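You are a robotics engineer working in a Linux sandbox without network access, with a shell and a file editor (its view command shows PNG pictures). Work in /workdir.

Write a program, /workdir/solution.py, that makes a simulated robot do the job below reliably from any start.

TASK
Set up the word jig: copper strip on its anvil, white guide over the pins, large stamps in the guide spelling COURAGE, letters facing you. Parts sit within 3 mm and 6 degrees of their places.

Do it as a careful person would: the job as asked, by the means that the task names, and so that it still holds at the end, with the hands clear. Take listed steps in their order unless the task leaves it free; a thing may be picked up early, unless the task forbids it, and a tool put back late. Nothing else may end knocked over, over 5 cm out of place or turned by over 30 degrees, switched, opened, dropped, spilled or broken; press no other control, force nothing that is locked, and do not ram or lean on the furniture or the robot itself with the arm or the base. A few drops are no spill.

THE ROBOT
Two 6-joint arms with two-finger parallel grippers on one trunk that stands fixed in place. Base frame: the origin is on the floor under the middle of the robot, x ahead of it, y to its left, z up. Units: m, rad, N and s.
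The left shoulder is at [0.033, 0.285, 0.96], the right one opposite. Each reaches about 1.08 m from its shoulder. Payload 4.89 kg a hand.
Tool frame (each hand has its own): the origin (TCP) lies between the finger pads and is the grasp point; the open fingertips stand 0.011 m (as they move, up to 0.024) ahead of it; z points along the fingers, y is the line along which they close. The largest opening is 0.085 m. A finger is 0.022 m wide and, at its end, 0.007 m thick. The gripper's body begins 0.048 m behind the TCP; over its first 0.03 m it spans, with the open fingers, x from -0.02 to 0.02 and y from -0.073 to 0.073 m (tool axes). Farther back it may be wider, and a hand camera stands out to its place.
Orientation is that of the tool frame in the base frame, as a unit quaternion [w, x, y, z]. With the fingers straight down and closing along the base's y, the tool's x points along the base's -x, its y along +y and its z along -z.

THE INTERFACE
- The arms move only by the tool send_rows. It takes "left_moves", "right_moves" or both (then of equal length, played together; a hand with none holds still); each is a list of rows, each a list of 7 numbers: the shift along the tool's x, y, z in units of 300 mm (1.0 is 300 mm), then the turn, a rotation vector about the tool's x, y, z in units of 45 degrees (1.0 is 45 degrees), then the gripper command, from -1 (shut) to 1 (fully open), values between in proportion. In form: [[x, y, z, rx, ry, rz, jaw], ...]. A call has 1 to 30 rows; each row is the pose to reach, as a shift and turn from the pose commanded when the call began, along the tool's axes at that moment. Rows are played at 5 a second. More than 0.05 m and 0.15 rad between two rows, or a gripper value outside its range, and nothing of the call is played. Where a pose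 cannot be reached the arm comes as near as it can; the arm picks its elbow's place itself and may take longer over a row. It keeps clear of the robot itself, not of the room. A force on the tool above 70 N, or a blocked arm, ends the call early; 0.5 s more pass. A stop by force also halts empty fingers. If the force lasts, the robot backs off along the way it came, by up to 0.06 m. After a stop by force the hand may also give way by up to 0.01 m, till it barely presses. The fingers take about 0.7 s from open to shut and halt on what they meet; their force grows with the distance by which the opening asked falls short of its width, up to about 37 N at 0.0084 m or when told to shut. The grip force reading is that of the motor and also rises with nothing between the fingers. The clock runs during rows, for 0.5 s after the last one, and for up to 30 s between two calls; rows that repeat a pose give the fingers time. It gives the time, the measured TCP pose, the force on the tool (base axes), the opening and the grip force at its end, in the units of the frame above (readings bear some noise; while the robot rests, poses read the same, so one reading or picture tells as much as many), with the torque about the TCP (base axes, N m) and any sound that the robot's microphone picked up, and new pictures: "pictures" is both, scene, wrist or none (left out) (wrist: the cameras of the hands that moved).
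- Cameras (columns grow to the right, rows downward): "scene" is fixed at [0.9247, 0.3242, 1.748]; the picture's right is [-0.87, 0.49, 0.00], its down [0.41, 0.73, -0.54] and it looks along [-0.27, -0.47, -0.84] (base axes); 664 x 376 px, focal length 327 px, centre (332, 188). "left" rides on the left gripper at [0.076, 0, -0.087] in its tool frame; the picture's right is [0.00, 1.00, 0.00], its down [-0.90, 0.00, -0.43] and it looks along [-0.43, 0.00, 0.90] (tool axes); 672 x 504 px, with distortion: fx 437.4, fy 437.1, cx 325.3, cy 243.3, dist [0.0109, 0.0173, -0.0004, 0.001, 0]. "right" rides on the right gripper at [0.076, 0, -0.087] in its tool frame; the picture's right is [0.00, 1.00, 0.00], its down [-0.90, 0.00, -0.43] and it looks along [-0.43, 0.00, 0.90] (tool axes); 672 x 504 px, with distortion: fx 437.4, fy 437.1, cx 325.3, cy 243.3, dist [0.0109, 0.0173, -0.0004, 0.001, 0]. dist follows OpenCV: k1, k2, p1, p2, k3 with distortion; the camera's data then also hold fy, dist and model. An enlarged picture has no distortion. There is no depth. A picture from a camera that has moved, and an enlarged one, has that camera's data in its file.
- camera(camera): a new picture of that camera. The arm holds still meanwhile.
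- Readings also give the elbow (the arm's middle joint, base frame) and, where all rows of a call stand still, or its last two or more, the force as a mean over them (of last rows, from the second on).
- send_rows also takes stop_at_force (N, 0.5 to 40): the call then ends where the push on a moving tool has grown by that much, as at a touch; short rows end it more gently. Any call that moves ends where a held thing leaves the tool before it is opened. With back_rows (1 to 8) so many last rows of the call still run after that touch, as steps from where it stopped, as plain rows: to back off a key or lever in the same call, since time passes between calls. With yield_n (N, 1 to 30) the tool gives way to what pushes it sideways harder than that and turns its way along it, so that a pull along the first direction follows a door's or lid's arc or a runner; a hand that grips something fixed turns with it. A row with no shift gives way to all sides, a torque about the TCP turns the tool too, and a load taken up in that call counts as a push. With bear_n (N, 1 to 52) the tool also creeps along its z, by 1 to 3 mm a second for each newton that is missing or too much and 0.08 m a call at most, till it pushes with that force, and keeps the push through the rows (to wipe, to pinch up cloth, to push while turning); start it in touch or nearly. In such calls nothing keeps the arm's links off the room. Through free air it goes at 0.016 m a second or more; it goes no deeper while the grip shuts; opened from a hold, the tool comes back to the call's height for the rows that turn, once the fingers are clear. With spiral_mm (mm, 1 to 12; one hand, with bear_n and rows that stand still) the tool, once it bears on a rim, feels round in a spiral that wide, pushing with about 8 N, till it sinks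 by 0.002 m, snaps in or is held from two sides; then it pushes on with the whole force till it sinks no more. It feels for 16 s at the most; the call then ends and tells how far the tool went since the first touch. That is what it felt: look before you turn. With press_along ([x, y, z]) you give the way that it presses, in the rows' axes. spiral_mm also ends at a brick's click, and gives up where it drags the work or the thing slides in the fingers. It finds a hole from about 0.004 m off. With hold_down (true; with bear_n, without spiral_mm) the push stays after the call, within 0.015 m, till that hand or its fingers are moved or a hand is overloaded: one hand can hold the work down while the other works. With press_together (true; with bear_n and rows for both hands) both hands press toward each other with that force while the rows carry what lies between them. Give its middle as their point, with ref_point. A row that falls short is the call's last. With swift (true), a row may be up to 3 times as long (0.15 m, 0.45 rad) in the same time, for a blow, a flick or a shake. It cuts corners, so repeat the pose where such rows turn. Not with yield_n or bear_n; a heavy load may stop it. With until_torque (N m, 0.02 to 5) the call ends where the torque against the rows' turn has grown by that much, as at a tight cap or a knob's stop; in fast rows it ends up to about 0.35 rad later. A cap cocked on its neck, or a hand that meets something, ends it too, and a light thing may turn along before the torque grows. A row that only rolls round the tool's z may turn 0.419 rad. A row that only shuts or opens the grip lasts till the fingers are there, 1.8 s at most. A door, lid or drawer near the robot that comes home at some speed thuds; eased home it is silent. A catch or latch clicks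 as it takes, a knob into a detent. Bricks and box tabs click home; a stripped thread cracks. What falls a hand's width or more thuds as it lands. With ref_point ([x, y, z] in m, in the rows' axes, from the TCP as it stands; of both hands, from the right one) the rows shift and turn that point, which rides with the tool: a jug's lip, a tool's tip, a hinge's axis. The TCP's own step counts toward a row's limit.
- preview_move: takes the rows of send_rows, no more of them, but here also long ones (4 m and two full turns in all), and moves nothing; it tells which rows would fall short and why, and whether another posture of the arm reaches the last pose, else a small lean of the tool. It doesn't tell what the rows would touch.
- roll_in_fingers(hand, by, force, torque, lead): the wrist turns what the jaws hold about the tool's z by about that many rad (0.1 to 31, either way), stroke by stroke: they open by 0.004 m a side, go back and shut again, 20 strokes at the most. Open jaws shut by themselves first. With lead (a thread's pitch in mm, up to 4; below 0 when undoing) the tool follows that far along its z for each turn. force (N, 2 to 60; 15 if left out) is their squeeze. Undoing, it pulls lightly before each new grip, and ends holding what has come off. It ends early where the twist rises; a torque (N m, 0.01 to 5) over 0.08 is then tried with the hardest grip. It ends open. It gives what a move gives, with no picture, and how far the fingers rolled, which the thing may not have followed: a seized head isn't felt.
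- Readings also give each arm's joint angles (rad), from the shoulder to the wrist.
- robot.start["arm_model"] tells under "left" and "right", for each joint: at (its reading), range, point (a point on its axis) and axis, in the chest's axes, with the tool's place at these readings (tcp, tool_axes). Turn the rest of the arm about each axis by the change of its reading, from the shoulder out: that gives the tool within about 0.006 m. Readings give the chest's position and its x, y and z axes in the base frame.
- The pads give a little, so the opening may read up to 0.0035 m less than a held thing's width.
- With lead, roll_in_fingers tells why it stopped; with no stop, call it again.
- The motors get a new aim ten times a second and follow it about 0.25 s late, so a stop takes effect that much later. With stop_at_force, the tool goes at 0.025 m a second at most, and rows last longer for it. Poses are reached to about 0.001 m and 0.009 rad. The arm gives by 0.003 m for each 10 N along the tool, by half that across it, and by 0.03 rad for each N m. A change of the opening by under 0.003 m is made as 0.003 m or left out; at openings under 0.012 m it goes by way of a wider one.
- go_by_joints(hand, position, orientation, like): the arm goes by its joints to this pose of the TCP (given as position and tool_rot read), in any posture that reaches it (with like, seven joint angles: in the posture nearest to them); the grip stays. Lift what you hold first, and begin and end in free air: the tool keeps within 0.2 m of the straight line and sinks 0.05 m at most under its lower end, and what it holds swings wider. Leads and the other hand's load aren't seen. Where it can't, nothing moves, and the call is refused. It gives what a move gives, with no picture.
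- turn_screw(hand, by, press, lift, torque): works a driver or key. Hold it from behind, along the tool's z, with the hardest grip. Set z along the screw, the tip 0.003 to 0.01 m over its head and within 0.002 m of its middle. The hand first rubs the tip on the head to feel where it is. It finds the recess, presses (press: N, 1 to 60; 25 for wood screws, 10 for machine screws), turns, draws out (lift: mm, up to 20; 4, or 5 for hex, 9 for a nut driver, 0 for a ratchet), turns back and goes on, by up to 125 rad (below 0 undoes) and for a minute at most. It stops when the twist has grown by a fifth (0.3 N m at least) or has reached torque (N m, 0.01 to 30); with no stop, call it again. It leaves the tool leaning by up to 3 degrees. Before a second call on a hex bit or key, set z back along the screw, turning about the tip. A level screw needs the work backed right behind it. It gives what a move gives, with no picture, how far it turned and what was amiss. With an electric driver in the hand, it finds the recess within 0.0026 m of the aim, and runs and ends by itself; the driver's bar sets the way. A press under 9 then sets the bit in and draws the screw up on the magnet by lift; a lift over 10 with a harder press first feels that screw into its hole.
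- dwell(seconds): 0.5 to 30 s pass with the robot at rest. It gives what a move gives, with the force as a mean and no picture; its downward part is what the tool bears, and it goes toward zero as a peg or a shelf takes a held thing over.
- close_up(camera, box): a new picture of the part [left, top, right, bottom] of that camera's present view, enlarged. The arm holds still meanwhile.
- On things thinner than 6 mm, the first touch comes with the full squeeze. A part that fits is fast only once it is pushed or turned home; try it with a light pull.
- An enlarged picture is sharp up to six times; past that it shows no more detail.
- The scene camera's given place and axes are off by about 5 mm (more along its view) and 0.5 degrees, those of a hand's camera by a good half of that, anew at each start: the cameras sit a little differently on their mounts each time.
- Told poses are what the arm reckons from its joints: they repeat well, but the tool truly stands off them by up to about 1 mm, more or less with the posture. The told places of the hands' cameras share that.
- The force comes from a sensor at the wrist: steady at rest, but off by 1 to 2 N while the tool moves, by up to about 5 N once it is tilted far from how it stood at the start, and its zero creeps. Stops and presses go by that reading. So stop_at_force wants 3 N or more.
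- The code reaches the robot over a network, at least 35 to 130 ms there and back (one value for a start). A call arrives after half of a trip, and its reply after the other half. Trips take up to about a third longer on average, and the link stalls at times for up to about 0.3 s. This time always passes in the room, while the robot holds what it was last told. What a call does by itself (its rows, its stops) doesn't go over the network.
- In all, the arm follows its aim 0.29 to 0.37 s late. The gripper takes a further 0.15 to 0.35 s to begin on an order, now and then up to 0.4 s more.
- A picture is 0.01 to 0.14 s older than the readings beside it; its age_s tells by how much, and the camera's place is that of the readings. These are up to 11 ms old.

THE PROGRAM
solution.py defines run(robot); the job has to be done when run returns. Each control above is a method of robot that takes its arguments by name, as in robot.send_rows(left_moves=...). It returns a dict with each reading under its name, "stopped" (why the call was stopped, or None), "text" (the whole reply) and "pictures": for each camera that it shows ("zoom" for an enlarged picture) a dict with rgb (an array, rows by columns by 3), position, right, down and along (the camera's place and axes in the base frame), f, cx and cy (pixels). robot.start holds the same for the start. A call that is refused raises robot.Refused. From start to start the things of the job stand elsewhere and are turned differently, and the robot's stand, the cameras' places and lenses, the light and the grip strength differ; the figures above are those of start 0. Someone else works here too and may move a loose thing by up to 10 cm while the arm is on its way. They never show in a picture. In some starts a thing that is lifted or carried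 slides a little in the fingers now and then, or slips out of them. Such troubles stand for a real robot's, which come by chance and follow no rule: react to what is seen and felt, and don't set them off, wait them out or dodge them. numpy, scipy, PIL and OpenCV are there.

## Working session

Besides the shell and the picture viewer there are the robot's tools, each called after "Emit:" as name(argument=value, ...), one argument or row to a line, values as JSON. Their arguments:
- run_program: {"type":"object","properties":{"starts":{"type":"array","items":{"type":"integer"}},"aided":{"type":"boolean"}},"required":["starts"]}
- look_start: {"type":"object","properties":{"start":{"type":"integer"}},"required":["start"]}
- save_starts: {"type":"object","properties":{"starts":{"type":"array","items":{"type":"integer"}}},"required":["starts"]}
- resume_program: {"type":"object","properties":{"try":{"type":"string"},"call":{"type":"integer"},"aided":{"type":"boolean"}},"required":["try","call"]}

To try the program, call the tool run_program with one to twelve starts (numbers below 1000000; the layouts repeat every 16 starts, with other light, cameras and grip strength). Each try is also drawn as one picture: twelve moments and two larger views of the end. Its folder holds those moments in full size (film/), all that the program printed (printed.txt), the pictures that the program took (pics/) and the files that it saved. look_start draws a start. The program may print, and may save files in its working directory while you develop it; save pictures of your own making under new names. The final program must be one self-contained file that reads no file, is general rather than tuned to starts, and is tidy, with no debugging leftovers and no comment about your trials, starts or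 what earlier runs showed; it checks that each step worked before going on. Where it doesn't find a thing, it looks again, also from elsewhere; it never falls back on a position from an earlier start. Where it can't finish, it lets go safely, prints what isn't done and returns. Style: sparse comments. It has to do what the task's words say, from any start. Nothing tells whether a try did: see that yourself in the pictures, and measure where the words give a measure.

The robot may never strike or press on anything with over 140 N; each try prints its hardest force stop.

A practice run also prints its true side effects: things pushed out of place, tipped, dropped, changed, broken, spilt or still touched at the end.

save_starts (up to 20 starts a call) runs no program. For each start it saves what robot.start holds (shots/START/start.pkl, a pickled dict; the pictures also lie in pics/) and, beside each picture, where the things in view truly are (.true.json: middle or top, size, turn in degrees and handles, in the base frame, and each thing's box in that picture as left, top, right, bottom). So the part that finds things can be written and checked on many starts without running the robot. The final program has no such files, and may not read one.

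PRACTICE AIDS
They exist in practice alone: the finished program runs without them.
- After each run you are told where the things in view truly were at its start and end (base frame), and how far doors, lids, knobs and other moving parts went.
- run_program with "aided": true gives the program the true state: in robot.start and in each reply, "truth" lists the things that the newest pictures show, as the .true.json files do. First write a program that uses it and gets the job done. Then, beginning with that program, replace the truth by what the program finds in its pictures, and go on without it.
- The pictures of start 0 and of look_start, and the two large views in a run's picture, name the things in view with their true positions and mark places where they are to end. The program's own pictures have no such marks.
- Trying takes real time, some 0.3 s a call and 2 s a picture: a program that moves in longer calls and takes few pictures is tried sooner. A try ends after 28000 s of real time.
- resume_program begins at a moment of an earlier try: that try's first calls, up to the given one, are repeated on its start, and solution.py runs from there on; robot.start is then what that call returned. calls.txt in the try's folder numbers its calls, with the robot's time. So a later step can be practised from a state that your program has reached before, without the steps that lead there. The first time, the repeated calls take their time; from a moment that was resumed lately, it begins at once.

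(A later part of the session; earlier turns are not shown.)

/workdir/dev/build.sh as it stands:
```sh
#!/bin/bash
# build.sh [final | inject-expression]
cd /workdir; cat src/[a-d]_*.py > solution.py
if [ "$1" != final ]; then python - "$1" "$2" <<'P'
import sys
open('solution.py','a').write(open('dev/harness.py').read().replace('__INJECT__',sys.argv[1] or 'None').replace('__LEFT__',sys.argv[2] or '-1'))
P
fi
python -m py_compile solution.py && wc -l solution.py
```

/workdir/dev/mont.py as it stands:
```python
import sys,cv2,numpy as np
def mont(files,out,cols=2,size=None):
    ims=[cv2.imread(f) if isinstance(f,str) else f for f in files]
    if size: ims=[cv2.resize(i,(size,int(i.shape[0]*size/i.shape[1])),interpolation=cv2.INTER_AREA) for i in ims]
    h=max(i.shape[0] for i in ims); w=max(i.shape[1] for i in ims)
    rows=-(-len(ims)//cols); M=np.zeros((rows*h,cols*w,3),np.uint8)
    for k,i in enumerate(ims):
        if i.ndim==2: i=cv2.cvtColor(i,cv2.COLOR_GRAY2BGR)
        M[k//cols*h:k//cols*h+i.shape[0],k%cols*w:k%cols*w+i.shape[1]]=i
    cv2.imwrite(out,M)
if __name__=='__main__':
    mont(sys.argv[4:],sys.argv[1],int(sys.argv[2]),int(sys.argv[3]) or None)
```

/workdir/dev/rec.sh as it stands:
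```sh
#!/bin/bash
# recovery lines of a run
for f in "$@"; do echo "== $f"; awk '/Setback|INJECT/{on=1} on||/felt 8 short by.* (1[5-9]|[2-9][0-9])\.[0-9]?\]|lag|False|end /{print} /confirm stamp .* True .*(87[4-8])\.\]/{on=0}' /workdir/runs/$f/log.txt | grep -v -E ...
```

View /workdir/runs/022_start59/film.png

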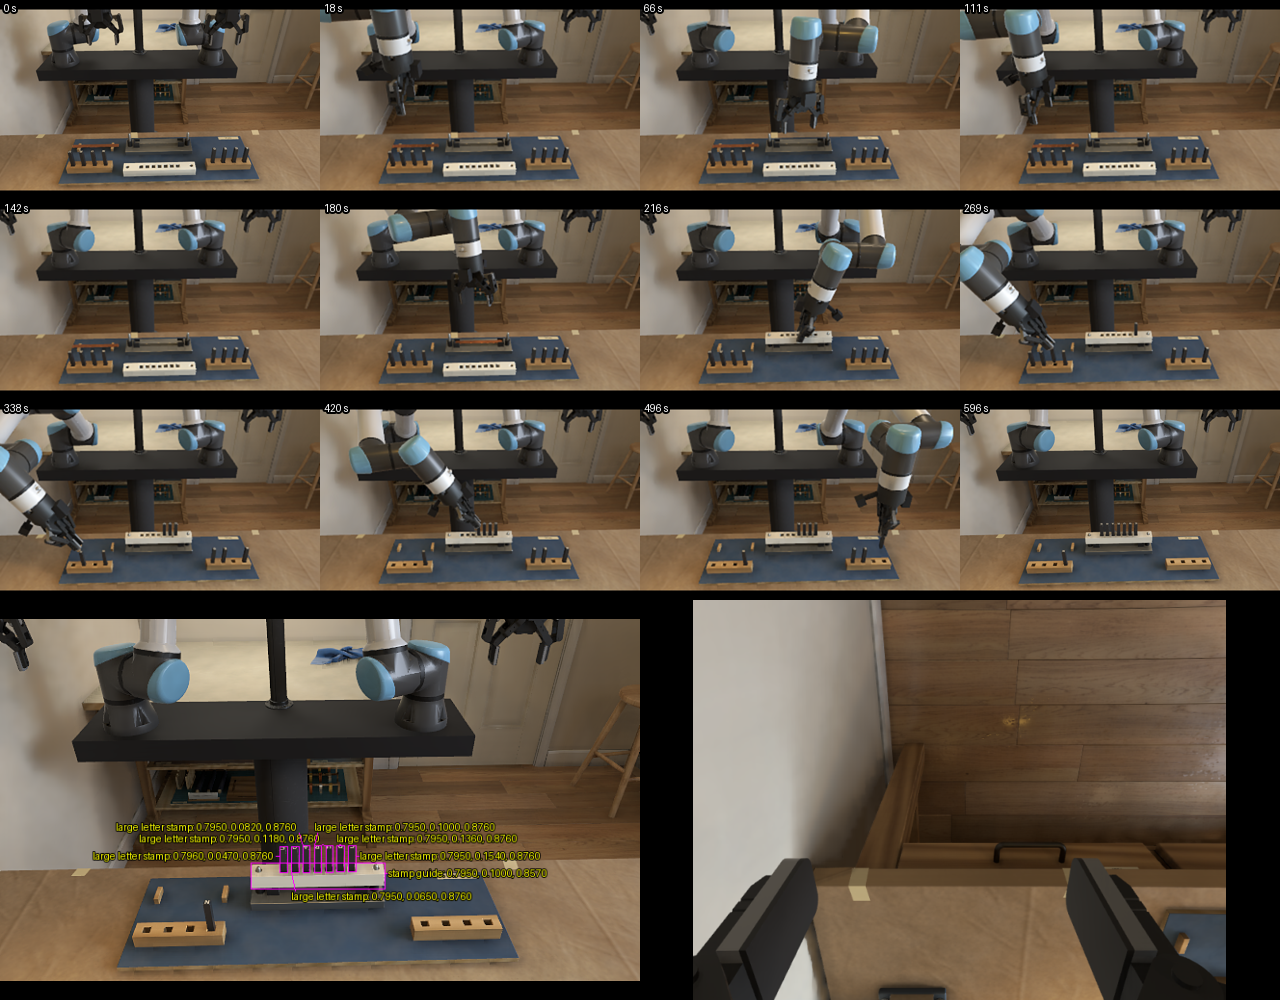

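```bash
cd /workdir && ls runs | tail -8 && ls runs/022_start59 runs/022_start59/film && head -30 runs/022_start59/calls.txt | cut -c1-150
```

```text
021_start53
021_start54
021_start55
021_start56
022_start57
022_start58
022_start59
022_start60
runs/022_start59:
calls.txt
film
film.png
pics
printed.txt
solution.py

runs/022_start59/film:
00_0s.png
01_18s.png
02_66s.png
03_111s.png
04_142s.png
05_180s.png
06_216s.png
07_269s.png
08_338s.png
09_420s.png
10_496s.png
11_596s.png
1 3.5 s send_rows
2 5.5 s send_rows
3 5.5 s camera
4 12.5 s send_rows
5 13.6 s send_rows
6 13.6 s close_up
7 17.1 s send_rows
8 18.1 s send_rows
9 18.2 s close_up
10 22.5 s send_rows
11 23.6 s send_rows
12 27.1 s send_rows
13 27.2 s close_up
14 30.7 s send_rows
15 31.7 s send_rows
16 31.8 s close_up
17 66.2 s send_rows
18 67.2 s send_rows
19 67.3 s close_up
20 67.4 s close_up
21 71.3 s send_rows
22 72.3 s send_rows
23 72.4 s close_up
24 72.5 s close_up
25 99.6 s send_rows
26 100.6 s send_rows
27 105.5 s send_rows
28 107.4 s send_rows
29 107.4 s close_up
30 107.5 s close_up
```

```bash
cd /workdir && dev/build.sh 'drops(stamp=0.4)'
```

```text
1574 solution.py
```

Emit:
run_program(
  starts=[61,62,63,64,65,66],
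  aided=true,
)

```text
start 61: the program ran to its end; ended at 846 s after 433 calls; force stops 0; side effects: none; picture: runs/023_start61/film.png
truly, at the start (base frame, m): copper strip middle [0.69, -0.258, 0.822], turned -90.0 degrees; stamp guide middle [0.795, -0.05, 0.821], turned -90.0 degrees; large letter stamp middle [0.78, 0.174, 0.846], turned -90.0 degrees; large letter stamp middle [0.78, -0.242, 0.846], turned -90.0 degrees; large letter stamp middle [0.78, -0.306, 0.846], turned -90.0 degrees; large letter stamp middle [0.78, -0.274, 0.846], turned -90.0 degrees; large letter stamp middle [0.78, 0.206, 0.846], turned -90.0 degrees; large letter stamp middle [0.78, 0.11, 0.846], turned -90.0 degrees; large letter stamp middle [0.78, 0.142, 0.846], turned -90.0 degrees; spare letter stamp middle [0.78, -0.21, 0.846], turned -90.0 degrees; word jig middle [0.695, -0.05, 0.842], turned -90.0 degrees; blue work board middle [0.735, -0.05, 0.815], turned -90.0 degrees
truly, at the end (base frame, m): stamp guide middle [0.696, -0.051, 0.857], turned -90.0 degrees; large letter stamp middle [0.695, 0.003, 0.876], turned -90.0 degrees; large letter stamp middle [0.696, -0.015, 0.876], turned -90.0 degrees; large letter stamp middle [0.695, -0.033, 0.876], turned -90.0 degrees; large letter stamp middle [0.696, -0.051, 0.876], turned -90.0 degrees; large letter stamp middle [0.696, -0.069, 0.876], turned -90.0 degrees; large letter stamp middle [0.696, -0.087, 0.876], turned -90.0 degrees; large letter stamp middle [0.696, -0.105, 0.876], turned -90.0 degrees
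truly, parts that move: silverware drawer slides from 0 (shut) to 330 (open) mm: 0 at the start, 0 to 0 on the way, 0 at the end; silver blank length turns from 0 (shut) to 75 (open) degrees: 0 at the start, 0 to 0 on the way, 0 at the end; tool drawer slides from 0 (shut) to 330 (open) mm: 0 at the start, 0 to 0 on the way, 0 at the end
Setback: the stamp slipped out of the fingers.
Setback: the stamp slipped out of the fingers.
The jig is set up for COURAGE.

start 62: the program ran to its end; ended at 941 s after 427 calls; force stops 0; side effects: none; picture: runs/023_start62/film.png
truly, at the start (base frame, m): copper strip middle [0.74, -0.108, 0.822], turned -90.0 degrees; stamp guide middle [0.845, 0.1, 0.821], turned -90.0 degrees; large letter stamp middle [0.83, 0.324, 0.846], turned -90.0 degrees; large letter stamp middle [0.83, -0.092, 0.846], turned -90.0 degrees; large letter stamp middle [0.83, -0.156, 0.846], turned -90.0 degrees; large letter stamp middle [0.83, -0.124, 0.846], turned -90.0 degrees; large letter stamp middle [0.83, 0.356, 0.846], turned -90.0 degrees; large letter stamp middle [0.83, 0.26, 0.846], turned -90.0 degrees; large letter stamp middle [0.83, 0.292, 0.846], turned -90.0 degrees; finished cuff bracelet middle [0.952, 0.4, 0.803], turned -10.0 degrees; word jig middle [0.745, 0.1, 0.842], turned -90.0 degrees; spare letter stamp middle [0.83, -0.06, 0.846], turned -90.0 degrees; brass key tag middle [0.945, 0.5, 0.801], turned -85.0 degrees; blue work board middle [0.785, 0.1, 0.815], turned -90.0 degrees; small letter stamp middle [0.965, 0.203, 0.803], turned -96.0 degrees
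truly, at the end (base frame, m): stamp guide middle [0.745, 0.1, 0.857], turned 90.0 degrees; large letter stamp middle [0.746, 0.153, 0.876], turned -90.0 degrees; large letter stamp middle [0.786, -0.074, 0.846], turned 1.0 degrees; large letter stamp middle [0.83, -0.156, 0.846], turned -90.0 degrees; large letter stamp middle [0.83, -0.124, 0.846], turned -90.0 degrees; large letter stamp middle [0.83, 0.356, 0.846], turned -90.0 degrees; large letter stamp middle [0.83, 0.26, 0.846], turned -90.0 degrees; large letter stamp middle [0.83, 0.292, 0.846], turned -90.0 degrees
truly, parts that move: silverware drawer slides from 0 (shut) to 330 (open) mm: 0 at the start, 0 to 0 on the way, 0 at the end; silver blank length turns from 0 (shut) to 75 (open) degrees: 0 at the start, 0 to 0 on the way, 0 at the end; silver blank length turns from 0 (shut) to 75 (open) degrees: 0 at the start, 0 to 0 on the way, 0 at the end; silver blank length turns from 0 (shut) to 75 (open) degrees: 0 at the start, 0 to 0 on the way, 0 at the end; tool drawer slides from 0 (shut) to 330 (open) mm: 0 at the start, 0 to 0 on the way, 0 at the end; silver blank length turns from 0 (shut) to 75 (open) degrees: 0 at the start, 0 to 0 on the way, 0 at the end
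Setback: the guide is no longer where it was.
Setback: the stamp slipped out of the fingers.
Setback: the stamp slipped out of the fingers.
Setback: the stamp slipped out of the fingers.
Setback: the stamp slipped out of the fingers.
Not in place: O, U, R, A, G, E.

start 63: the program ran to its end; ended at 924 s after 414 calls; force stops 0; side effects: none; picture: runs/023_start63/film.png
truly, at the start (base frame, m): copper strip middle [0.74, -0.108, 0.822], turned -90.0 degrees; stamp guide middle [0.845, 0.1, 0.821], turned -90.0 degrees; large letter stamp middle [0.83, 0.324, 0.846], turned -90.0 degrees; large letter stamp middle [0.83, -0.092, 0.846], turned -90.0 degrees; large letter stamp middle [0.83, -0.156, 0.846], turned -90.0 degrees; large letter stamp middle [0.83, -0.124, 0.846], turned -90.0 degrees; large letter stamp middle [0.83, 0.356, 0.846], turned -90.0 degrees; large letter stamp middle [0.83, 0.26, 0.846], turned -90.0 degrees; large letter stamp middle [0.83, 0.292, 0.846], turned -90.0 degrees; word jig middle [0.745, 0.1, 0.842], turned -90.0 degrees; spare letter stamp middle [0.83, -0.06, 0.846], turned -90.0 degrees; blue work board middle [0.785, 0.1, 0.815], turned -90.0 degrees; finished cuff bracelet middle [0.952, 0.4, 0.803], turned -10.0 degrees
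truly, at the end (base frame, m): stamp guide middle [0.745, 0.1, 0.857], turned -90.0 degrees; large letter stamp middle [0.745, 0.154, 0.876], turned -90.0 degrees; large letter stamp middle [0.745, 0.136, 0.876], turned -90.0 degrees; large letter stamp middle [0.745, 0.118, 0.876], turned -90.0 degrees; large letter stamp middle [0.745, 0.1, 0.876], turned -89.0 degrees; large letter stamp middle [0.745, 0.082, 0.876], turned -90.0 degrees; large letter stamp middle [0.786, 0.192, 0.84], turned -90.0 degrees; large letter stamp middle [0.83, 0.292, 0.846], turned -90.0 degrees
truly, parts that move: silverware drawer slides from 0 (shut) to 330 (open) mm: 0 at the start, 0 to 0 on the way, 0 at the end; silver blank length turns from 0 (shut) to 75 (open) degrees: 0 at the start, 0 to 0 on the way, 0 at the end; tool drawer slides from 0 (shut) to 330 (open) mm: 0 at the start, 0 to 0 on the way, 0 at the end; silver blank length turns from 0 (shut) to 75 (open) degrees: 0 at the start, 0 to 0 on the way, 0 at the end; silver blank length turns from 0 (shut) to 75 (open) degrees: 0 at the start, 0 to 0 on the way, 0 at the end; silver blank length turns from 0 (shut) to 75 (open) degrees: 0 at the start, 0 to 0 on the way, 0 at the end
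Setback: the stamp slipped out of the fingers.
Setback: the stamp slipped out of the fingers.
Setback: there is no way to take a stamp.
Setback: there is no way to take a stamp.
Setback: there is no way to take a stamp.
Not in place: G, E.

start 64: the program ran to its end; ended at 993 s after 449 calls; force stops 0; side effects: none; picture: runs/023_start64/film.png
truly, at the start (base frame, m): copper strip middle [0.79, -0.258, 0.822], turned -90.0 degrees; stamp guide middle [0.891, -0.084, 0.821], turned 111.0 degrees; large letter stamp middle [0.88, 0.174, 0.846], turned -90.0 degrees; large letter stamp middle [0.88, -0.242, 0.846], turned -90.0 degrees; large letter stamp middle [0.88, -0.306, 0.846], turned -90.0 degrees; large letter stamp middle [0.88, -0.274, 0.846], turned -90.0 degrees; large letter stamp middle [0.88, 0.206, 0.846], turned -90.0 degrees; large letter stamp middle [0.88, 0.11, 0.846], turned -90.0 degrees; large letter stamp middle [0.88, 0.142, 0.846], turned -90.0 degrees; spare letter stamp middle [0.88, -0.21, 0.846], turned -90.0 degrees; word jig middle [0.795, -0.05, 0.842], turned -90.0 degrees
truly, at the end (base frame, m): stamp guide middle [0.795, -0.05, 0.857], turned 90.0 degrees; large letter stamp middle [0.796, 0.004, 0.876], turned -90.0 degrees; large letter stamp middle [0.84, 0.116, 0.814], turned -1.0 degrees; large letter stamp middle [0.88, -0.306, 0.846], turned -90.0 degrees; large letter stamp middle [0.88, -0.274, 0.846], turned -90.0 degrees; large letter stamp middle [0.88, 0.206, 0.846], turned -90.0 degrees; large letter stamp middle [0.88, 0.11, 0.846], turned -90.0 degrees; large letter stamp middle [0.88, 0.142, 0.846], turned -90.0 degrees
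truly, parts that move: silverware drawer slides from 0 (shut) to 330 (open) mm: 0 at the start, 0 to 0 on the way, 0 at the end; silver blank length turns from 0 (shut) to 75 (open) degrees: 0 at the start, 0 to 0 on the way, 0 at the end; tool drawer slides from 0 (shut) to 330 (open) mm: 0 at the start, 0 to 0 on the way, 0 at the end
Setback: the stamp slipped out of the fingers.
Setback: the stamp slipped out of the fingers.
Setback: the fingers didn't close on the stamp.
Setback: the stamp slipped out of the fingers.
Setback: the stamp slipped out of the fingers.
Not in place: O, U, R, A, G, E.

start 65: the program ran to its end; ended at 1587 s after 789 calls; force stops 0; side effects: none; picture: runs/023_start65/film.png
truly, at the start (base frame, m): copper strip middle [0.79, -0.158, 0.822], turned -90.0 degrees; stamp guide middle [0.895, 0.05, 0.821], turned -90.0 degrees; large letter stamp middle [0.88, 0.274, 0.846], turned -90.0 degrees; large letter stamp middle [0.88, -0.142, 0.846], turned -90.0 degrees; large letter stamp middle [0.88, -0.206, 0.846], turned -90.0 degrees; large letter stamp middle [0.88, -0.174, 0.846], turned -90.0 degrees; large letter stamp middle [0.88, 0.306, 0.846], turned -90.0 degrees; large letter stamp middle [0.88, 0.21, 0.846], turned -90.0 degrees; large letter stamp middle [0.88, 0.242, 0.846], turned -90.0 degrees; spare letter stamp middle [0.88, -0.11, 0.846], turned -90.0 degrees; word jig middle [0.795, 0.05, 0.842], turned -90.0 degrees
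truly, at the end (base frame, m): copper strip middle [0.795, 0.049, 0.838], turned -90.0 degrees; stamp guide middle [0.796, 0.05, 0.857], turned -90.0 degrees; large letter stamp middle [0.796, 0.103, 0.876], turned -90.0 degrees; large letter stamp middle [0.882, -0.154, 0.857], turned -90.0 degrees; large letter stamp middle [0.88, -0.206, 0.846], turned -90.0 degrees; large letter stamp middle [0.88, 0.306, 0.846], turned -90.0 degrees; large letter stamp middle [0.88, 0.21, 0.846], turned -90.0 degrees; large letter stamp middle [0.88, 0.242, 0.846], turned -90.0 degrees
truly, parts that move: silverware drawer slides from 0 (shut) to 330 (open) mm: 0 at the start, 0 to 0 on the way, 0 at the end; silver blank length turns from 0 (shut) to 75 (open) degrees: 0 at the start, 0 to 0 on the way, 0 at the end; tool drawer slides from 0 (shut) to 330 (open) mm: 0 at the start, 0 to 0 on the way, 0 at the end; silver blank length turns from 0 (shut) to 75 (open) degrees: 0 at the start, 0 to 0 on the way, 0 at the end; silver blank length turns from 0 (shut) to 75 (open) degrees: 0 at the start, 0 to 0 on the way, 0 at the end; stock drawer slides from 0 (shut) to 330 (open) mm: 0 at the start, 0 to 0 on the way, 0 at the end; punch lever turns from 0 (shut) to 80 (open) degrees: -0 at the start, -0 to -0 on the way, -0 at the end
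Setback: the guide is no longer where it was.
Setback: the stamp slipped out of the fingers.
Setback: the stamp O isn't in sight.
Setback: the stamp O isn't in sight.
Setback: the stamp O isn't in sight.
Not in place: O, U, R, A, G, E.

start 66: the program ran to its end; ended at 891 s after 439 calls; force stops 0; side effects: none; picture: runs/023_start66/film.png
truly, at the start (base frame, m): copper strip middle [0.64, -0.158, 0.822], turned -90.0 degrees; stamp guide middle [0.573, -0.055, 0.816], turned 91.0 degrees; large letter stamp middle [0.73, 0.274, 0.846], turned -90.0 degrees; large letter stamp middle [0.73, -0.142, 0.846], turned -90.0 degrees; large letter stamp middle [0.73, -0.206, 0.846], turned -90.0 degrees; large letter stamp middle [0.73, -0.174, 0.846], turned -90.0 degrees; large letter stamp middle [0.73, 0.306, 0.846], turned -90.0 degrees; large letter stamp middle [0.73, 0.21, 0.846], turned -90.0 degrees; large letter stamp middle [0.73, 0.242, 0.846], turned -90.0 degrees; spare letter stamp middle [0.73, -0.11, 0.846], turned -90.0 degrees; word jig middle [0.645, 0.05, 0.842], turned -90.0 degrees; blue work board middle [0.685, 0.05, 0.815], turned -90.0 degrees; brass key tag middle [0.845, 0.45, 0.801], turned -85.0 degrees; finished cuff bracelet middle [0.852, 0.35, 0.803], turned -10.0 degrees
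truly, at the end (base frame, m): stamp guide middle [0.645, 0.05, 0.857], turned 90.0 degrees; large letter stamp middle [0.646, 0.103, 0.876], turned -90.0 degrees; large letter stamp middle [0.646, 0.086, 0.876], turned -90.0 degrees; large letter stamp middle [0.645, 0.067, 0.876], turned -90.0 degrees; large letter stamp middle [0.645, 0.05, 0.876], turned -90.0 degrees; large letter stamp middle [0.646, 0.031, 0.876], turned -90.0 degrees; large letter stamp middle [0.645, 0.013, 0.876], turned -90.0 degrees; large letter stamp middle [0.646, -0.004, 0.876], turned -90.0 degrees; punch pin middle [0.8, -0.61, 0.873], slid to 0.0 (shut 0.0, open 0.016)
truly, parts that move: silverware drawer slides from 0 (shut) to 330 (open) mm: 0 at the start, 0 to 0 on the way, 0 at the end; silver blank length turns from 0 (shut) to 75 (open) degrees: 0 at the start, 0 to 0 on the way, 0 at the end; tool drawer slides from 0 (shut) to 330 (open) mm: 0 at the start, 0 to 0 on the way, 0 at the end; silver blank length turns from 0 (shut) to 75 (open) degrees: 0 at the start, 0 to 0 on the way, 0 at the end; silver blank length turns from 0 (shut) to 75 (open) degrees: 0 at the start, 0 to 0 on the way, 0 at the end; silver blank length turns from 0 (shut) to 75 (open) degrees: 0 at the start, 0 to 0 on the way, 0 at the end; punch pin slides from 0 (shut) to 16 (open) mm: 0 at the start, 0 to 0 on the way, 0 at the end
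Setback: the stamp slipped out of the fingers.
Setback: the stamp slipped out of the fingers.
The jig is set up for COURAGE.
```

```bash
cd /workdir && dev/rec.sh 023_start62 023_start63
```

```text
== 023_start62
c87 confirm guide False n248 s0.03>0.03 [845 100 822] r[-0 0 -0] err[45.5 -32.7 0.8] y -90.0 tilt 0
[202 c87] >>> Setback: the guide is no longer where it was.
c100 bench s0.77 [0 0] s0.64 [0 0]
c100 candidates guide 0.50@1 0.34@36 0.34@36 0.11@87
c109 examine guide True fit0.82 from [801 133 821] to [800 133 822] r[0 0 -179] err[0.3 0 1.3] y -90.0 tilt 0 axis [1 -100 -0]
c109 plan guide left cost 1.1 open 48 depth 9 z [0 0 -100] cam [-1 100 0] tip [0 0 3] goal [745 100 857] 0.5s
c118 held guide s0.77 w30.1 moved [-0.1 0.4 -0.5 0.5 -0.1 0.1] [801 132 850] r[-0 -1 -179] err[0.2 -0.6 0.2] y -89.0 tilt 1
c122 held guide s0.81 w30.1 moved [0.2 -0 -2.6 -0.2 0.2 -0.1] [803 101 896] r[-0 -0 -0] err[0.1 0.7 0.7] y 90.0 tilt 0
c125 felt 8 short by [0.5 -0.2 3.6]
c128 plan stamp C left cost 0.8 open 28 depth 18 z [-0 0 -100] cam [0 100 0] tip [-0 -0 19.5] goal [745 154 876] 0.6s
c133 confirm stamp C True n117 s0.55>0.55 [831 324 846] r[0 0 -0] err[0.5 -0.2 0.4] y -90.0 tilt 0 C:0.99/s0.67
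c142 held stamp s0.71 w9.9 moved [0.1 -0.1 1.6 -0.2 0 -0 ] [802 155 919] r[-0 -0 -0] err[0.9 0.6 0.6] y -90.0 tilt 1
c144 felt 8 short by [0.2 0.1 3.5]
c147 confirm stamp C True n107 s0.62>0.62 [745 154 876] r[0 -0 -0] err[-0.6 1.1 0.4] y -90.0 tilt 0 C:0.98/s0.70
c158 INJECTED DROP stamp
[371 c163] >>> Setback: the stamp slipped out of the fingers.
c179 bench s0.79 [0 0] s0.70 [0 0]
c198 candidates stamp 0.53@1 0.21@28 0.15@24 0.15@46
c217 examine stamp O True fit0.79 O:0.93/s0.80 from [803 -46 814] to [802 -46 814] r[90 -0 -0] err[0.4 0.3 0.2] y 1.0 tilt 90 axis [-1 -100 0]
c217 plan stamp none 4.1s
c217 plan stamp O left cost 2.1 open 85 depth 7 z [-0 -0 -100] cam [-100 1 0] tip [-6.7 -2 0 ] goal [840 100 814] 10.2s
c223 confirm stamp O True n194 s0.76>0.76 [802 -46 814] r[90 -0 -0] err[0.4 0.3 0.2] y 1.0 tilt 90 -:0.00/s0.76
c232 held stamp s0.78 w74.7 moved [-0.3 0.2 0.1 -0 0.1 0 ] [802 100 833] r[90 -0 0] err[0.1 0.5 0.4] y -80.0 tilt 90
c237 confirm stamp O True n194 s0.39>0.80 moved [0.2 1 0.7 0.6 0.4 0.1] [841 99 815] r[91 0 0] err[0.6 0.1 0.9] y 0.0 tilt 90 -:0.00/s0.80
c237 plan stamp O right cost 1.8 open 28 depth 9 z [-0 62 -78] cam [-1 78 62] tip [0 2.8 -0 ] goal [830 -92 846] 5.2s
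c244 confirm stamp O True n116 s0.45>0.75 moved [0.6 -1.3 -0.5 0.1 -0.3 0 ] [841 100 814] r[91 -0 0] err[1.2 0.6 -0.3] y 0.0 tilt 90 -:0.00/s0.75
[563 c248] >>> Setback: the stamp slipped out of the fingers.
c266 bench s0.76 [0 0] s0.70 [0 0]
c274 candidates stamp 0.49@1 0.12@42 0.12@36
c291 examine stamp O True fit0.80 O:0.97/s0.80 from [841 99 814] to [841 100 814] r[90 -0 -0] err[1 0.6 0 ] y 0.0 tilt 90 axis [-0 -100 -0]
c291 plan stamp O right cost 1.8 open 28 depth 9 z [0 71 -71] cam [0 71 71] tip [-0 3.8 -0 ] goal [830 -92 846] 9.5s
c297 confirm stamp O True n116 s0.70>0.79 moved [0.2 -0.6 0.4 0.4 0 0 ] [841 99 813] r[90 -0 -0] err[1.2 0.1 -0.6] y 0.0 tilt 90 -:0.00/s0.79
[681 c304] >>> Setback: the stamp slipped out of the fingers.
c319 bench s0.79 [0 0] s0.69 [0 0]
c338 candidates stamp 0.54@0 0.15@34 0.09@35
c356 examine stamp O True fit0.76 O:0.89/s0.77 from [801 -13 814] to [801 -13 814] r[90 -1 -1] err[0.4 -0.2 0.2] y 0.0 tilt 90 axis [-2 -100 0]
c356 plan stamp none 5.3s
c356 plan stamp O left cost 2.1 open 85 depth 7 z [-1 -0 -100] cam [-100 2 1] tip [-6.7 -2 -0 ] goal [840 100 814] 7.2s
c363 confirm stamp O True n180 s0.76>0.76 [801 -13 814] r[90 -1 -1] err[0.4 -0.2 0.2] y 0.0 tilt 90 -:0.00/s0.76
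c372 held stamp s0.79 w74.7 moved [0 0.1 0.1 -0 0.1 0.6] [803 100 830] r[90 -0 0] err[0.6 0.1 0.1] y 100.0 tilt 90
c374 felt 8 short by [0.1 -0 3.3]
c377 confirm stamp O True n194 s0.43>0.80 moved [0.1 1 0.7 0.4 0.3 -0 ] [841 99 815] r[90 0 0] err[0.6 -0.9 0.9] y 0.0 tilt 90 -:0.00/s0.80
c377 plan stamp O right cost 1.8 open 28 depth 9 z [-0 71 -70] cam [-0 70 71] tip [0 3.8 -0 ] goal [830 -92 846] 7.6s
c385 confirm stamp O True n116 s0.46>0.77 moved [0.6 -0.9 -0.7 -0.3 -0.2 0 ] [841 100 814] r[90 0 0] err[1.1 -0.2 -0 ] y 0.0 tilt 90 -:0.00/s0.77
c396 held stamp s0.68 w9.9 moved [-0.1 -1 0.1 1.2 0.1 0 ] [789 -93 881] r[1 1 90] err[0.6 -0.3 0.5] y 0.0 tilt 0
c401 confirm stamp O True n118 s0.53>0.53 [830 -92 846] r[0 0 90] err[0.4 -0.2 -0.6] y 0.0 tilt 2 -:0.00/s0.80
c410 plan stamp O left cost 1.5 open 19 depth 18 z [50 -0 -87] cam [-87 0 -50] tip [0 -9 25] goal [745 136 876] 1.5s
c416 confirm stamp O True n118 s0.72>0.72 [830 -92 846] r[0 0 90] err[0.4 -0.2 -0.6] y 0.0 tilt 2 O:0.94/s0.77
[928 c421] >>> Setback: the stamp slipped out of the fingers.
[941 c427] >>> Not in place: O, U, R, A, G, E.
c427 end 1132s real, cpu 333
== 023_start63
c187 INJECTED DROP stamp
[408 c192] >>> Setback: the stamp slipped out of the fingers.
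c208 bench s0.79 [0 0] s0.66 [0 0]
c225 candidates stamp 0.51@1
c242 examine stamp A True fit0.80 A:0.84/s0.80 from [788 245 815] to [788 245 815] r[90 0 -0] err[1.1 0.5 0.9] y -2.0 tilt 90 axis [-0 -100 -0]
c242 plan stamp none 7.1s
c242 plan stamp A left cost 2.1 open 85 depth 7 z [-0 0 -100] cam [-100 0 0] tip [4.5 -2 -0 ] goal [741 300 815] 6.1s
c245 confirm stamp A True n194 s0.79>0.79 [788 245 815] r[90 0 -0] err[1.1 0.5 0.9] y -2.0 tilt 90 -:0.00/s0.79
c251 held stamp s0.76 w74.8 moved [-0.7 0.3 0.1 0.1 -0.1 0.7] [788 300 836] r[90 -0 0] err[1 0.1 1.2] y 153.0 tilt 90
c253 felt 8 short by [0 -0 3.6]
c256 confirm stamp A True n194 s0.64>0.79 moved [-0.1 0.8 -0.7 0.3 0.2 -0.7] [741 301 815] r[90 1 -0] err[1 0 1.4] y -2.0 tilt 90 -:0.00/s0.79
c256 plan stamp A left cost 2.7 open 28 depth 7 z [-1 50 -86] cam [0 86 50] tip [0 3.5 7.1] goal [831 356 847] 4.7s
c260 confirm stamp A True n116 s0.62>0.70 moved [0.1 -0.7 -0.4 -0 -0.5 -0.1] [741 301 815] r[90 0 -1] err[1.1 0.4 0.8] y -2.0 tilt 90 -:0.00/s0.70
c266 held stamp s0.73 w10.0 moved [0.1 0.2 -0.1 1.2 -0 -0 ] [788 357 881] r[1 -0 -0] err[-0.3 1.5 2 ] y -89.0 tilt 1
c268 felt 8 short by [-0.2 0.5 3.9]
c271 confirm stamp A True n76 s0.69>0.69 [831 356 847] r[0 0 -0] err[0.2 1.1 1.1] y -90.0 tilt 0 -:0.00/s0.76
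c280 plan stamp A left cost 0.8 open 28 depth 18 z [-0 0 -100] cam [0 100 0] tip [-0 -4.5 19.5] goal [745 82 877] 1.0s
c284 confirm stamp A True n115 s0.56>0.56 [831 356 847] r[0 0 -0] err[0.2 1.1 1.1] y -90.0 tilt 0 A:0.96/s0.76
c293 held stamp s0.71 w10.0 moved [0 -0.2 1.4 -0 0.2 0 ] [802 81 918] r[-0 0 -0] err[-0.8 0.1 1.5] y -90.0 tilt 0
c295 felt 8 short by [-0.2 0.3 3.6]
c298 confirm stamp A True n69 s0.75>0.75 [745 82 877] r[0 -0 -0] err[-0.5 0 1.1] y -90.0 tilt 0 A:0.95/s0.75
c309 INJECTED DROP stamp
[662 c313] >>> Setback: the stamp slipped out of the fingers.
c328 bench s0.79 [0 0] s0.59 [0 0]
c344 candidates stamp 0.30@2 0.07@26 0.07@44 0.05@28
c360 examine stamp True fit0.67 G:0.66/s0.79 -:0.00/s0.67 from [787 192 841] to [787 192 841] r[-31 -29 87] err[1.3 0.1 1.2] y -90.0 tilt 39 axis [-62 2 78]
c360 plan stamp none 6.7s
c360 plan stamp none 1.1s
c360 plan stamp none 4.1s
[752 c360] >>> Setback: there is no way to take a stamp.
c369 bench s0.82 [0 0] s0.54 [0 0]
c369 confirm stamp G True n552 s0.54>0.54 moved [0 0 0 -0 0 -90] [787 192 841] r[-1 -39 0] err[1.3 0.1 1.2] y -90.0 tilt 39 G:0.81/s0.54
c385 plan stamp none 7.3s
c385 plan stamp none 1.0s
c385 plan stamp none 4.1s
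[818 c385] >>> Setback: there is no way to take a stamp.
c396 bench s0.80 [0 0] s0.63 [0 0]
c396 confirm stamp G True n817 s0.51>0.51 [787 192 841] r[-1 -39 0] err[1.3 0.1 1.2] y -90.0 tilt 39 G:0.80/s0.51
c412 plan stamp none 4.4s
c412 plan stamp none 0.9s
c412 plan stamp none 3.8s
[888 c412] >>> Setback: there is no way to take a stamp.
[924 c414] >>> Not in place: G, E.
c414 end 1207s real, cpu 392
```

```bash
cd /workdir && dev/rec.sh 023_start64 023_start65
```

```text
== 023_start64
c110 INJECTED DROP stamp
[258 c114] >>> Setback: the stamp slipped out of the fingers.
c130 bench s0.76 [0 0] s0.54 [0 0]
c149 candidates stamp 0.48@2 0.25@19
c170 examine stamp C True fit0.73 C:0.96/s0.74 from [846 108 812] to [846 108 813] r[-90 0 -0] err[0.2 -0.8 -1.2] y -179.0 tilt 90 axis [1 100 -0]
c170 plan stamp none 4.2s
c170 plan stamp C left cost 2.1 open 85 depth 7 z [-0 -0 -100] cam [-100 1 0] tip [-2.3 2 -0 ] goal [791 149 812] 4.3s
c173 confirm stamp C True n194 s0.67>0.73 moved [-0.1 -0.4 0.6 0.1 -0 -1 ] [846 109 813] r[-90 -0 -1] err[0.1 -0.1 -0.8] y -179.0 tilt 90 -:0.00/s0.73
c179 held stamp s0.72 w74.8 moved [-0 0.5 0.2 -0.1 -0.1 -1.1] [838 149 821] r[-90 -1 -1] err[-0.5 -0.3 -0.5] y 60.0 tilt 91
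c181 felt 8 short by [-0 0.1 3.9]
c184 confirm stamp C True n194 s0.32>0.74 moved [0.5 -0.6 1.2 0.1 0.2 -0.6] [791 150 813] r[-90 -0 -1] err[0.1 0.4 -0.9] y -180.0 tilt 90 -:0.00/s0.74
c184 plan stamp C left cost 1.8 open 28 depth 9 z [0 -71 -71] cam [-1 -71 71] tip [-0 -3.8 0 ] goal [881 173 845] 4.5s
c188 confirm stamp C True n116 s0.55>0.60 moved [0.3 -0.3 -0.1 0.2 0.1 0.1] [791 150 813] r[-90 -0 -1] err[0.3 0.3 -0.7] y -180.0 tilt 90 -:0.00/s0.60
c195 held stamp s0.59 w10.0 moved [0 1.4 -0 -1.2 0.3 -0 ] [838 174 876] r[-1 1 -90] err[0.5 -0.5 -0.2] y -180.0 tilt 0
c201 confirm stamp C True n117 s0.56>0.56 [881 173 845] r[-0 0 -90] err[-0.4 -1 -1 ] y 180.0 tilt 0 -:0.00/s0.68
c210 plan stamp C left cost 0.9 open 28 depth 18 z [-0 -17 -98] cam [0 98 -17] tip [-4.5 -0 21.4] goal [795 3 875] 1.5s
c214 confirm stamp C True n105 s0.56>0.56 [881 173 845] r[-0 0 -90] err[-0.4 -1 -1 ] y 180.0 tilt 0 C:0.96/s0.75
c223 held stamp s0.67 w10.0 moved [-0 -0 -0.4 0.2 0.8 0 ] [852 2 915] r[0 0 -0] err[0.7 -0.8 -1 ] y -90.0 tilt 0
c228 confirm stamp C True n119 s0.57>0.57 [795 3 875] r[-0 -0 -0] err[-0.7 -0.6 -1 ] y -90.0 tilt 0 C:0.97/s0.63
c240 INJECTED DROP stamp
[534 c245] >>> Setback: the stamp slipped out of the fingers.
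c260 bench s0.75 [0 0] s0.59 [0 0]
c277 candidates stamp 0.52@2 0.15@34 0.11@41
c296 examine stamp O True fit0.75 O:0.90/s0.75 from [846 -77 812] to [846 -77 813] r[-90 -1 -0] err[-0.1 -0.1 -1.2] y -180.0 tilt 90 axis [-0 100 -0]
c296 plan stamp none 5.5s
c296 plan stamp O right cost 2.3 open 85 depth 7 z [19 -0 -98] cam [-98 -0 -19] tip [6.7 0.1 0 ] goal [890 -101 812] 10.4s
c300 confirm stamp O True n0 s0.00>0.00 [846 -77 813] r[-90 -1 -0] err[-58.1 -11.1 -1.2] y -180.0 tilt 90
[670 c303] >>> Setback: the fingers didn't close on the stamp.
c318 bench s0.75 [0 0] s0.60 [0 0]
c318 confirm stamp O False n753 s0.04>0.04 [846 -77 813] r[-90 -1 -0] err[-58.1 -11.1 -1.2] y -180.0 tilt 90
c327 candidates stamp 0.54@2 0.14@32 0.13@34 0.10@47
c345 examine stamp True fit0.76 O:0.67/s0.76 A:0.32/s0.65 from [904 -66 813] to [905 -66 813] r[-90 -8 7] err[0.5 -0.4 -1.1] y -180.0 tilt 90 axis [-16 99 -0]
c345 plan stamp left cost 1.8 open 28 depth 9 z [14 -81 -57] cam [8 -57 82] tip [-0 -5 0] goal [881 173 845] 6.7s
c353 confirm stamp True n134 s0.69>0.69 [905 -66 813] r[-90 -8 7] err[0.5 -0.4 -1.1] y -180.0 tilt 90 -:0.00/s0.69
[792 c361] >>> Setback: the stamp slipped out of the fingers.
c375 bench s0.74 [0 0] s0.53 [0 0]
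c393 candidates stamp 0.46@1 0.14@36 0.11@35
c411 examine stamp True fit0.78 -:0.00/s0.78 E:0.39/s0.67 from [875 -3 813] to [875 -3 813] r[14 120 120] err[0.4 -0.4 -1.2] y 0.0 tilt 90 axis [23 97 -0]
c411 plan stamp none 7.6s
c411 plan stamp right cost 2.0 open 28 depth 7 z [8 33 -94] cam [-22 -91 -34] tip [0 1.8 7.1] goal [890 -51 812] 9.5s
c415 confirm stamp True n150 s0.72>0.77 moved [-0.1 0.3 -0.5 0.1 0 0.5] [875 -4 813] r[14 120 120] err[0.5 -0.9 -0.9] y 0.0 tilt 90 -:0.00/s0.77
c421 held stamp s0.78 w10.0 moved [-0.1 0.4 0.3 0.2 0 0 ] [852 -50 842] r[-0 127 127] err[0.5 -1.1 -0.2] y 73.0 tilt 90
c423 felt 8 short by [0.2 0.2 3.9]
c426 confirm stamp True n150 s0.74>0.74 [890 -51 812] r[0 127 127] err[0.2 -1 -1.5] y 0.0 tilt 90 -:0.00/s0.74
c426 plan stamp left cost 1.8 open 28 depth 9 z [-0 -62 -79] cam [-0 -79 62] tip [-0 2.8 0 ] goal [881 173 845] 4.5s
c434 confirm stamp True n116 s0.63>0.70 moved [0.2 1 1 -0.2 -0 0.1] [890 -50 813] r[0 127 127] err[0 0.1 -0.6] y 0.0 tilt 90 -:0.00/s0.70
[978 c442] >>> Setback: the stamp slipped out of the fingers.
[992 c449] >>> Not in place: O, U, R, A, G, E.
c449 end 1219s real, cpu 388
== 023_start65
c90 confirm guide False n260 s0.03>0.03 [895 50 822] r[0 -0 -0] err[46 31.8 1 ] y -94.0 tilt 0
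[207 c90] >>> Setback: the guide is no longer where it was.
c103 bench s0.81 [0 0] s0.80 [0 0]
c103 candidates guide 0.58@0 0.29@58 0.28@36 0.14@21
c114 examine guide True fit0.83 from [849 18 821] to [849 18 822] r[-0 -0 -4] err[-0.4 -0.5 0.8] y -94.0 tilt 0 axis [7 100 -0]
c114 plan guide left cost 1.2 open 48 depth 9 z [-1 -18 -98] cam [-7 -98 18] tip [-0 0 4.9] goal [795 50 857] 0.8s
c126 held guide s0.82 w30.0 moved [0.1 0.4 -0.1 0 0.1 0.1] [850 19 846] r[0 0 -4] err[-0.5 0.6 -0 ] y -94.0 tilt 0
c128 held guide s0.82 w30.0 moved [0 0 0 0.2 0.1 -0 ] [852 50 897] r[0 -0 -0] err[-0.3 0.6 0 ] y -90.0 tilt 1
c130 felt 8 short by [0.1 0.1 3.4]
c133 plan stamp C left cost 0.8 open 28 depth 18 z [-0 -0 -100] cam [0 100 -0] tip [-0 -4.5 19.5] goal [795 104 876] 0.7s
c138 confirm stamp C True n117 s0.58>0.58 [880 273 846] r[-0 0 -0] err[0.3 -0.6 0.4] y -90.0 tilt 0 C:0.97/s0.68
c147 held stamp s0.72 w10.0 moved [0 -0.5 -0.2 0.7 0 -0 ] [851 104 916] r[1 0 -0] err[-0.6 -0.3 -0.4] y -90.0 tilt 0
c153 confirm stamp C True n107 s0.61>0.61 [795 104 876] r[0 -0 -0] err[-1 0.6 0.4] y -90.0 tilt 0 C:0.96/s0.68
c161 INJECTED DROP stamp
[374 c166] >>> Setback: the stamp slipped out of the fingers.
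c181 bench s0.77 [0 0] s0.55 [0 0]
c190 candidates stamp 0.20@9 0.17@111 0.04@30 0.03@25
c207 examine stamp O False fit0.61 O:0.93/s0.85 from [882 -158 865] to [882 -155 858] r[23 3 -1] err[-0.4 -0.6 0.9] y -90.0 tilt 24 axis [5 -40 92]
c226 examine stamp False fit0.47 E:0.21/s0.47 -:0.00/s0.37 from [965 -52 803] to [958 -18 808] r[63 -78 76] err[77.6 91.5 -37.7] y -90.0 tilt 0 axis [-2 -100 -1]
c226 find stamp False 57s
c283 candidates stamp 0.28@134 0.22@125 0.11@136
c302 examine stamp False fit0.47 -:0.00/s0.47 A:0.40/s0.47 from [751 297 812] to [751 293 809] r[-85 -35 -35] err[-129 -12.6 -36.8] y -90.0 tilt 0 axis [0 100 -0]
c321 examine stamp False fit0.15 E:0.09/s0.15 -:0.00/s0.13 from [990 -266 837] to [997 -267 832] r[-53 -20 144] err[117.1 -61.5 -13.6] y -90.0 tilt 0 axis [-66 -9 75]
c321 find stamp False 98s
c379 candidates stamp 0.21@145
c394 examine stamp False fit0.29 R:0.09/s0.29 -:0.00/s0.24 from [993 -294 827] to [1010 -304 802] r[-51 4 112] err[130.1 -97.8 -43.8] y -90.0 tilt 0 axis [-55 40 73]
c394 find stamp False 74s
[811 c394] >>> Setback: the stamp O isn't in sight.
c407 bench s0.77 [0 0] s0.64 [0 0]
c416 candidates stamp 0.16@120 0.10@132 0.07@163 0.06@19
c436 examine stamp False fit0.43 E:0.16/s0.43 -:0.00/s0.38 from [959 -29 805] to [960 11 806] r[90 -11 9] err[80.3 120.8 -40 ] y -90.0 tilt 0 axis [-2 -100 -1]
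c436 find stamp False 40s
c494 candidates stamp 0.12@123
c494 find stamp False 53s
c554 candidates stamp 0.16@172 0.14@116 0.13@129 0.09@132
c574 examine stamp False fit0.22 C:-0.00/s0.22 -:0.00/s0.21 from [1047 -244 825] to [1046 -264 801] r[-45 8 -4] err[166 -57.9 -44.5] y -90.0 tilt 0 axis [15 70 70]
c594 examine stamp False fit0.07 A:0.29/s0.07 -:0.00/s0.08 from [764 296 841] to [763 296 846] r[-16 15 -104] err[-117.2 -10 0.5] y -90.0 tilt 0 axis [33 -3 94]
c612 examine stamp False fit0.11 E:0.29/s0.12 -:0.00/s0.09 from [751 314 836] to [750 315 836] r[-43 1 -11] err[-129.7 8.8 -10.4] y -90.0 tilt 0 axis [9 67 73]
c612 find stamp False 110s
[1229 c612] >>> Setback: the stamp O isn't in sight.
c626 bench s0.78 [0 0] s0.65 [0 0]
c635 candidates stamp 0.09@107 0.09@161 0.06@49 0.05@20
c635 find stamp False 11s
c691 candidates stamp 0.25@124 0.05@124
c710 examine stamp False fit0.23 E:0.14/s0.23 -:0.00/s0.27 from [979 -281 842] to [999 -310 822] r[-60 -2 52] err[118.5 -103.9 -23.8] y -90.0 tilt 0 axis [-43 73 53]
c710 find stamp False 64s
c768 candidates stamp 0.16@148 0.10@172 0.10@132
c787 examine stamp False fit0.31 E:0.14/s0.31 U:0.17/s0.31 from [1010 -274 823] to [1012 -272 819] r[-73 -71 -95] err[131.9 -66.3 -26.7] y -90.0 tilt 0 axis [29 95 7]
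c787 find stamp False 66s
[1580 c787] >>> Setback: the stamp O isn't in sight.
[1587 c789] >>> Not in place: O, U, R, A, G, E.
c789 end 1540s real, cpu 395
```

```bash
cd /workdir && cat > dev/t30.py <<'E'
import glob,re,collections,sys
tot=collections.Counter(); sl=collections.Counter()
for f in sorted(glob.glob('runs/*/log.txt')):
    L=open(f).read().split('\n'); cur=None; seq=''
    for l in L:
        m=re.search(r'plan (stamp|guide|strip) +\w? ?(left|right) cost ([\d.]+) open (\d+) depth (\d+)',l)
        if m:
            if cur: tot[cur]+=1; seq+=ch
            k=m[1]; 
            if k=='stamp': k='stamp-end' if m[4]=='85' else 'stamp-up' if int(m[5])>=13 else 'stamp-lying'
            cur=k; ch={'strip':'t','guide':'g','stamp-end':'e','stamp-up':'u','stamp-lying':'l'}[k]
        elif 'INJECTED' in l: cur=None; seq+='-'
        elif 'Setback' in l and cur:
            if 'slipped' in l: tot[cur]+=1; sl[cur]+=1; seq+=ch.upper()
            cur=None
    if cur: tot[cur]+=1; seq+=ch
    if seq.lower()!=seq: print(f.split('/')[1],seq)
print({k:(sl[k],tot[k]) for k in tot})
E
python dev/t30.py; sed -n 244,249p runs/023_start62/calls.txt; grep -A8 -E "c244 |c297 |c416 " runs/023_start62/log.txt | grep -E "STOPPED|Setback|felt" | cut -c1-250
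```

```text
009_start0 ttttttttguuuU
011_start23 tguUuuuuuu
011_start30 tguuuUllllll
017_start45 -Tt-guuuuuuu
020_start46 Tt
021_start52 -Tt-g
023_start62 tgu-eLLelU
023_start64 tg-elu-LlL
{'strip': (3, 43), 'guide': (0, 24), 'stamp-up': (4, 86), 'stamp-lying': (4, 17), 'stamp-end': (0, 6)}
244 555.2 s close_up
245 556.5 s send_rows
246 558.7 s send_rows
247 560.6 s send_rows
248 562.6 s send_rows
249 564.6 s send_rows
[563 c248 p68] STOPPED stopped in row 8 (right hand): the held thing left the tool; the commanded pose is now the measured one
[563 c248] >>> Setback: the stamp slipped out of the fingers.
[681 c304 p85] STOPPED stopped in row 7 (right hand): the held thing left the tool; the commanded pose is now the measured one
[681 c304] >>> Setback: the stamp slipped out of the fingers.
[928 c421 p116] STOPPED stopped in row 4 (left hand): the held thing left the tool; the commanded pose is now the measured one
[928 c421] >>> Setback: the stamp slipped out of the fingers.
```

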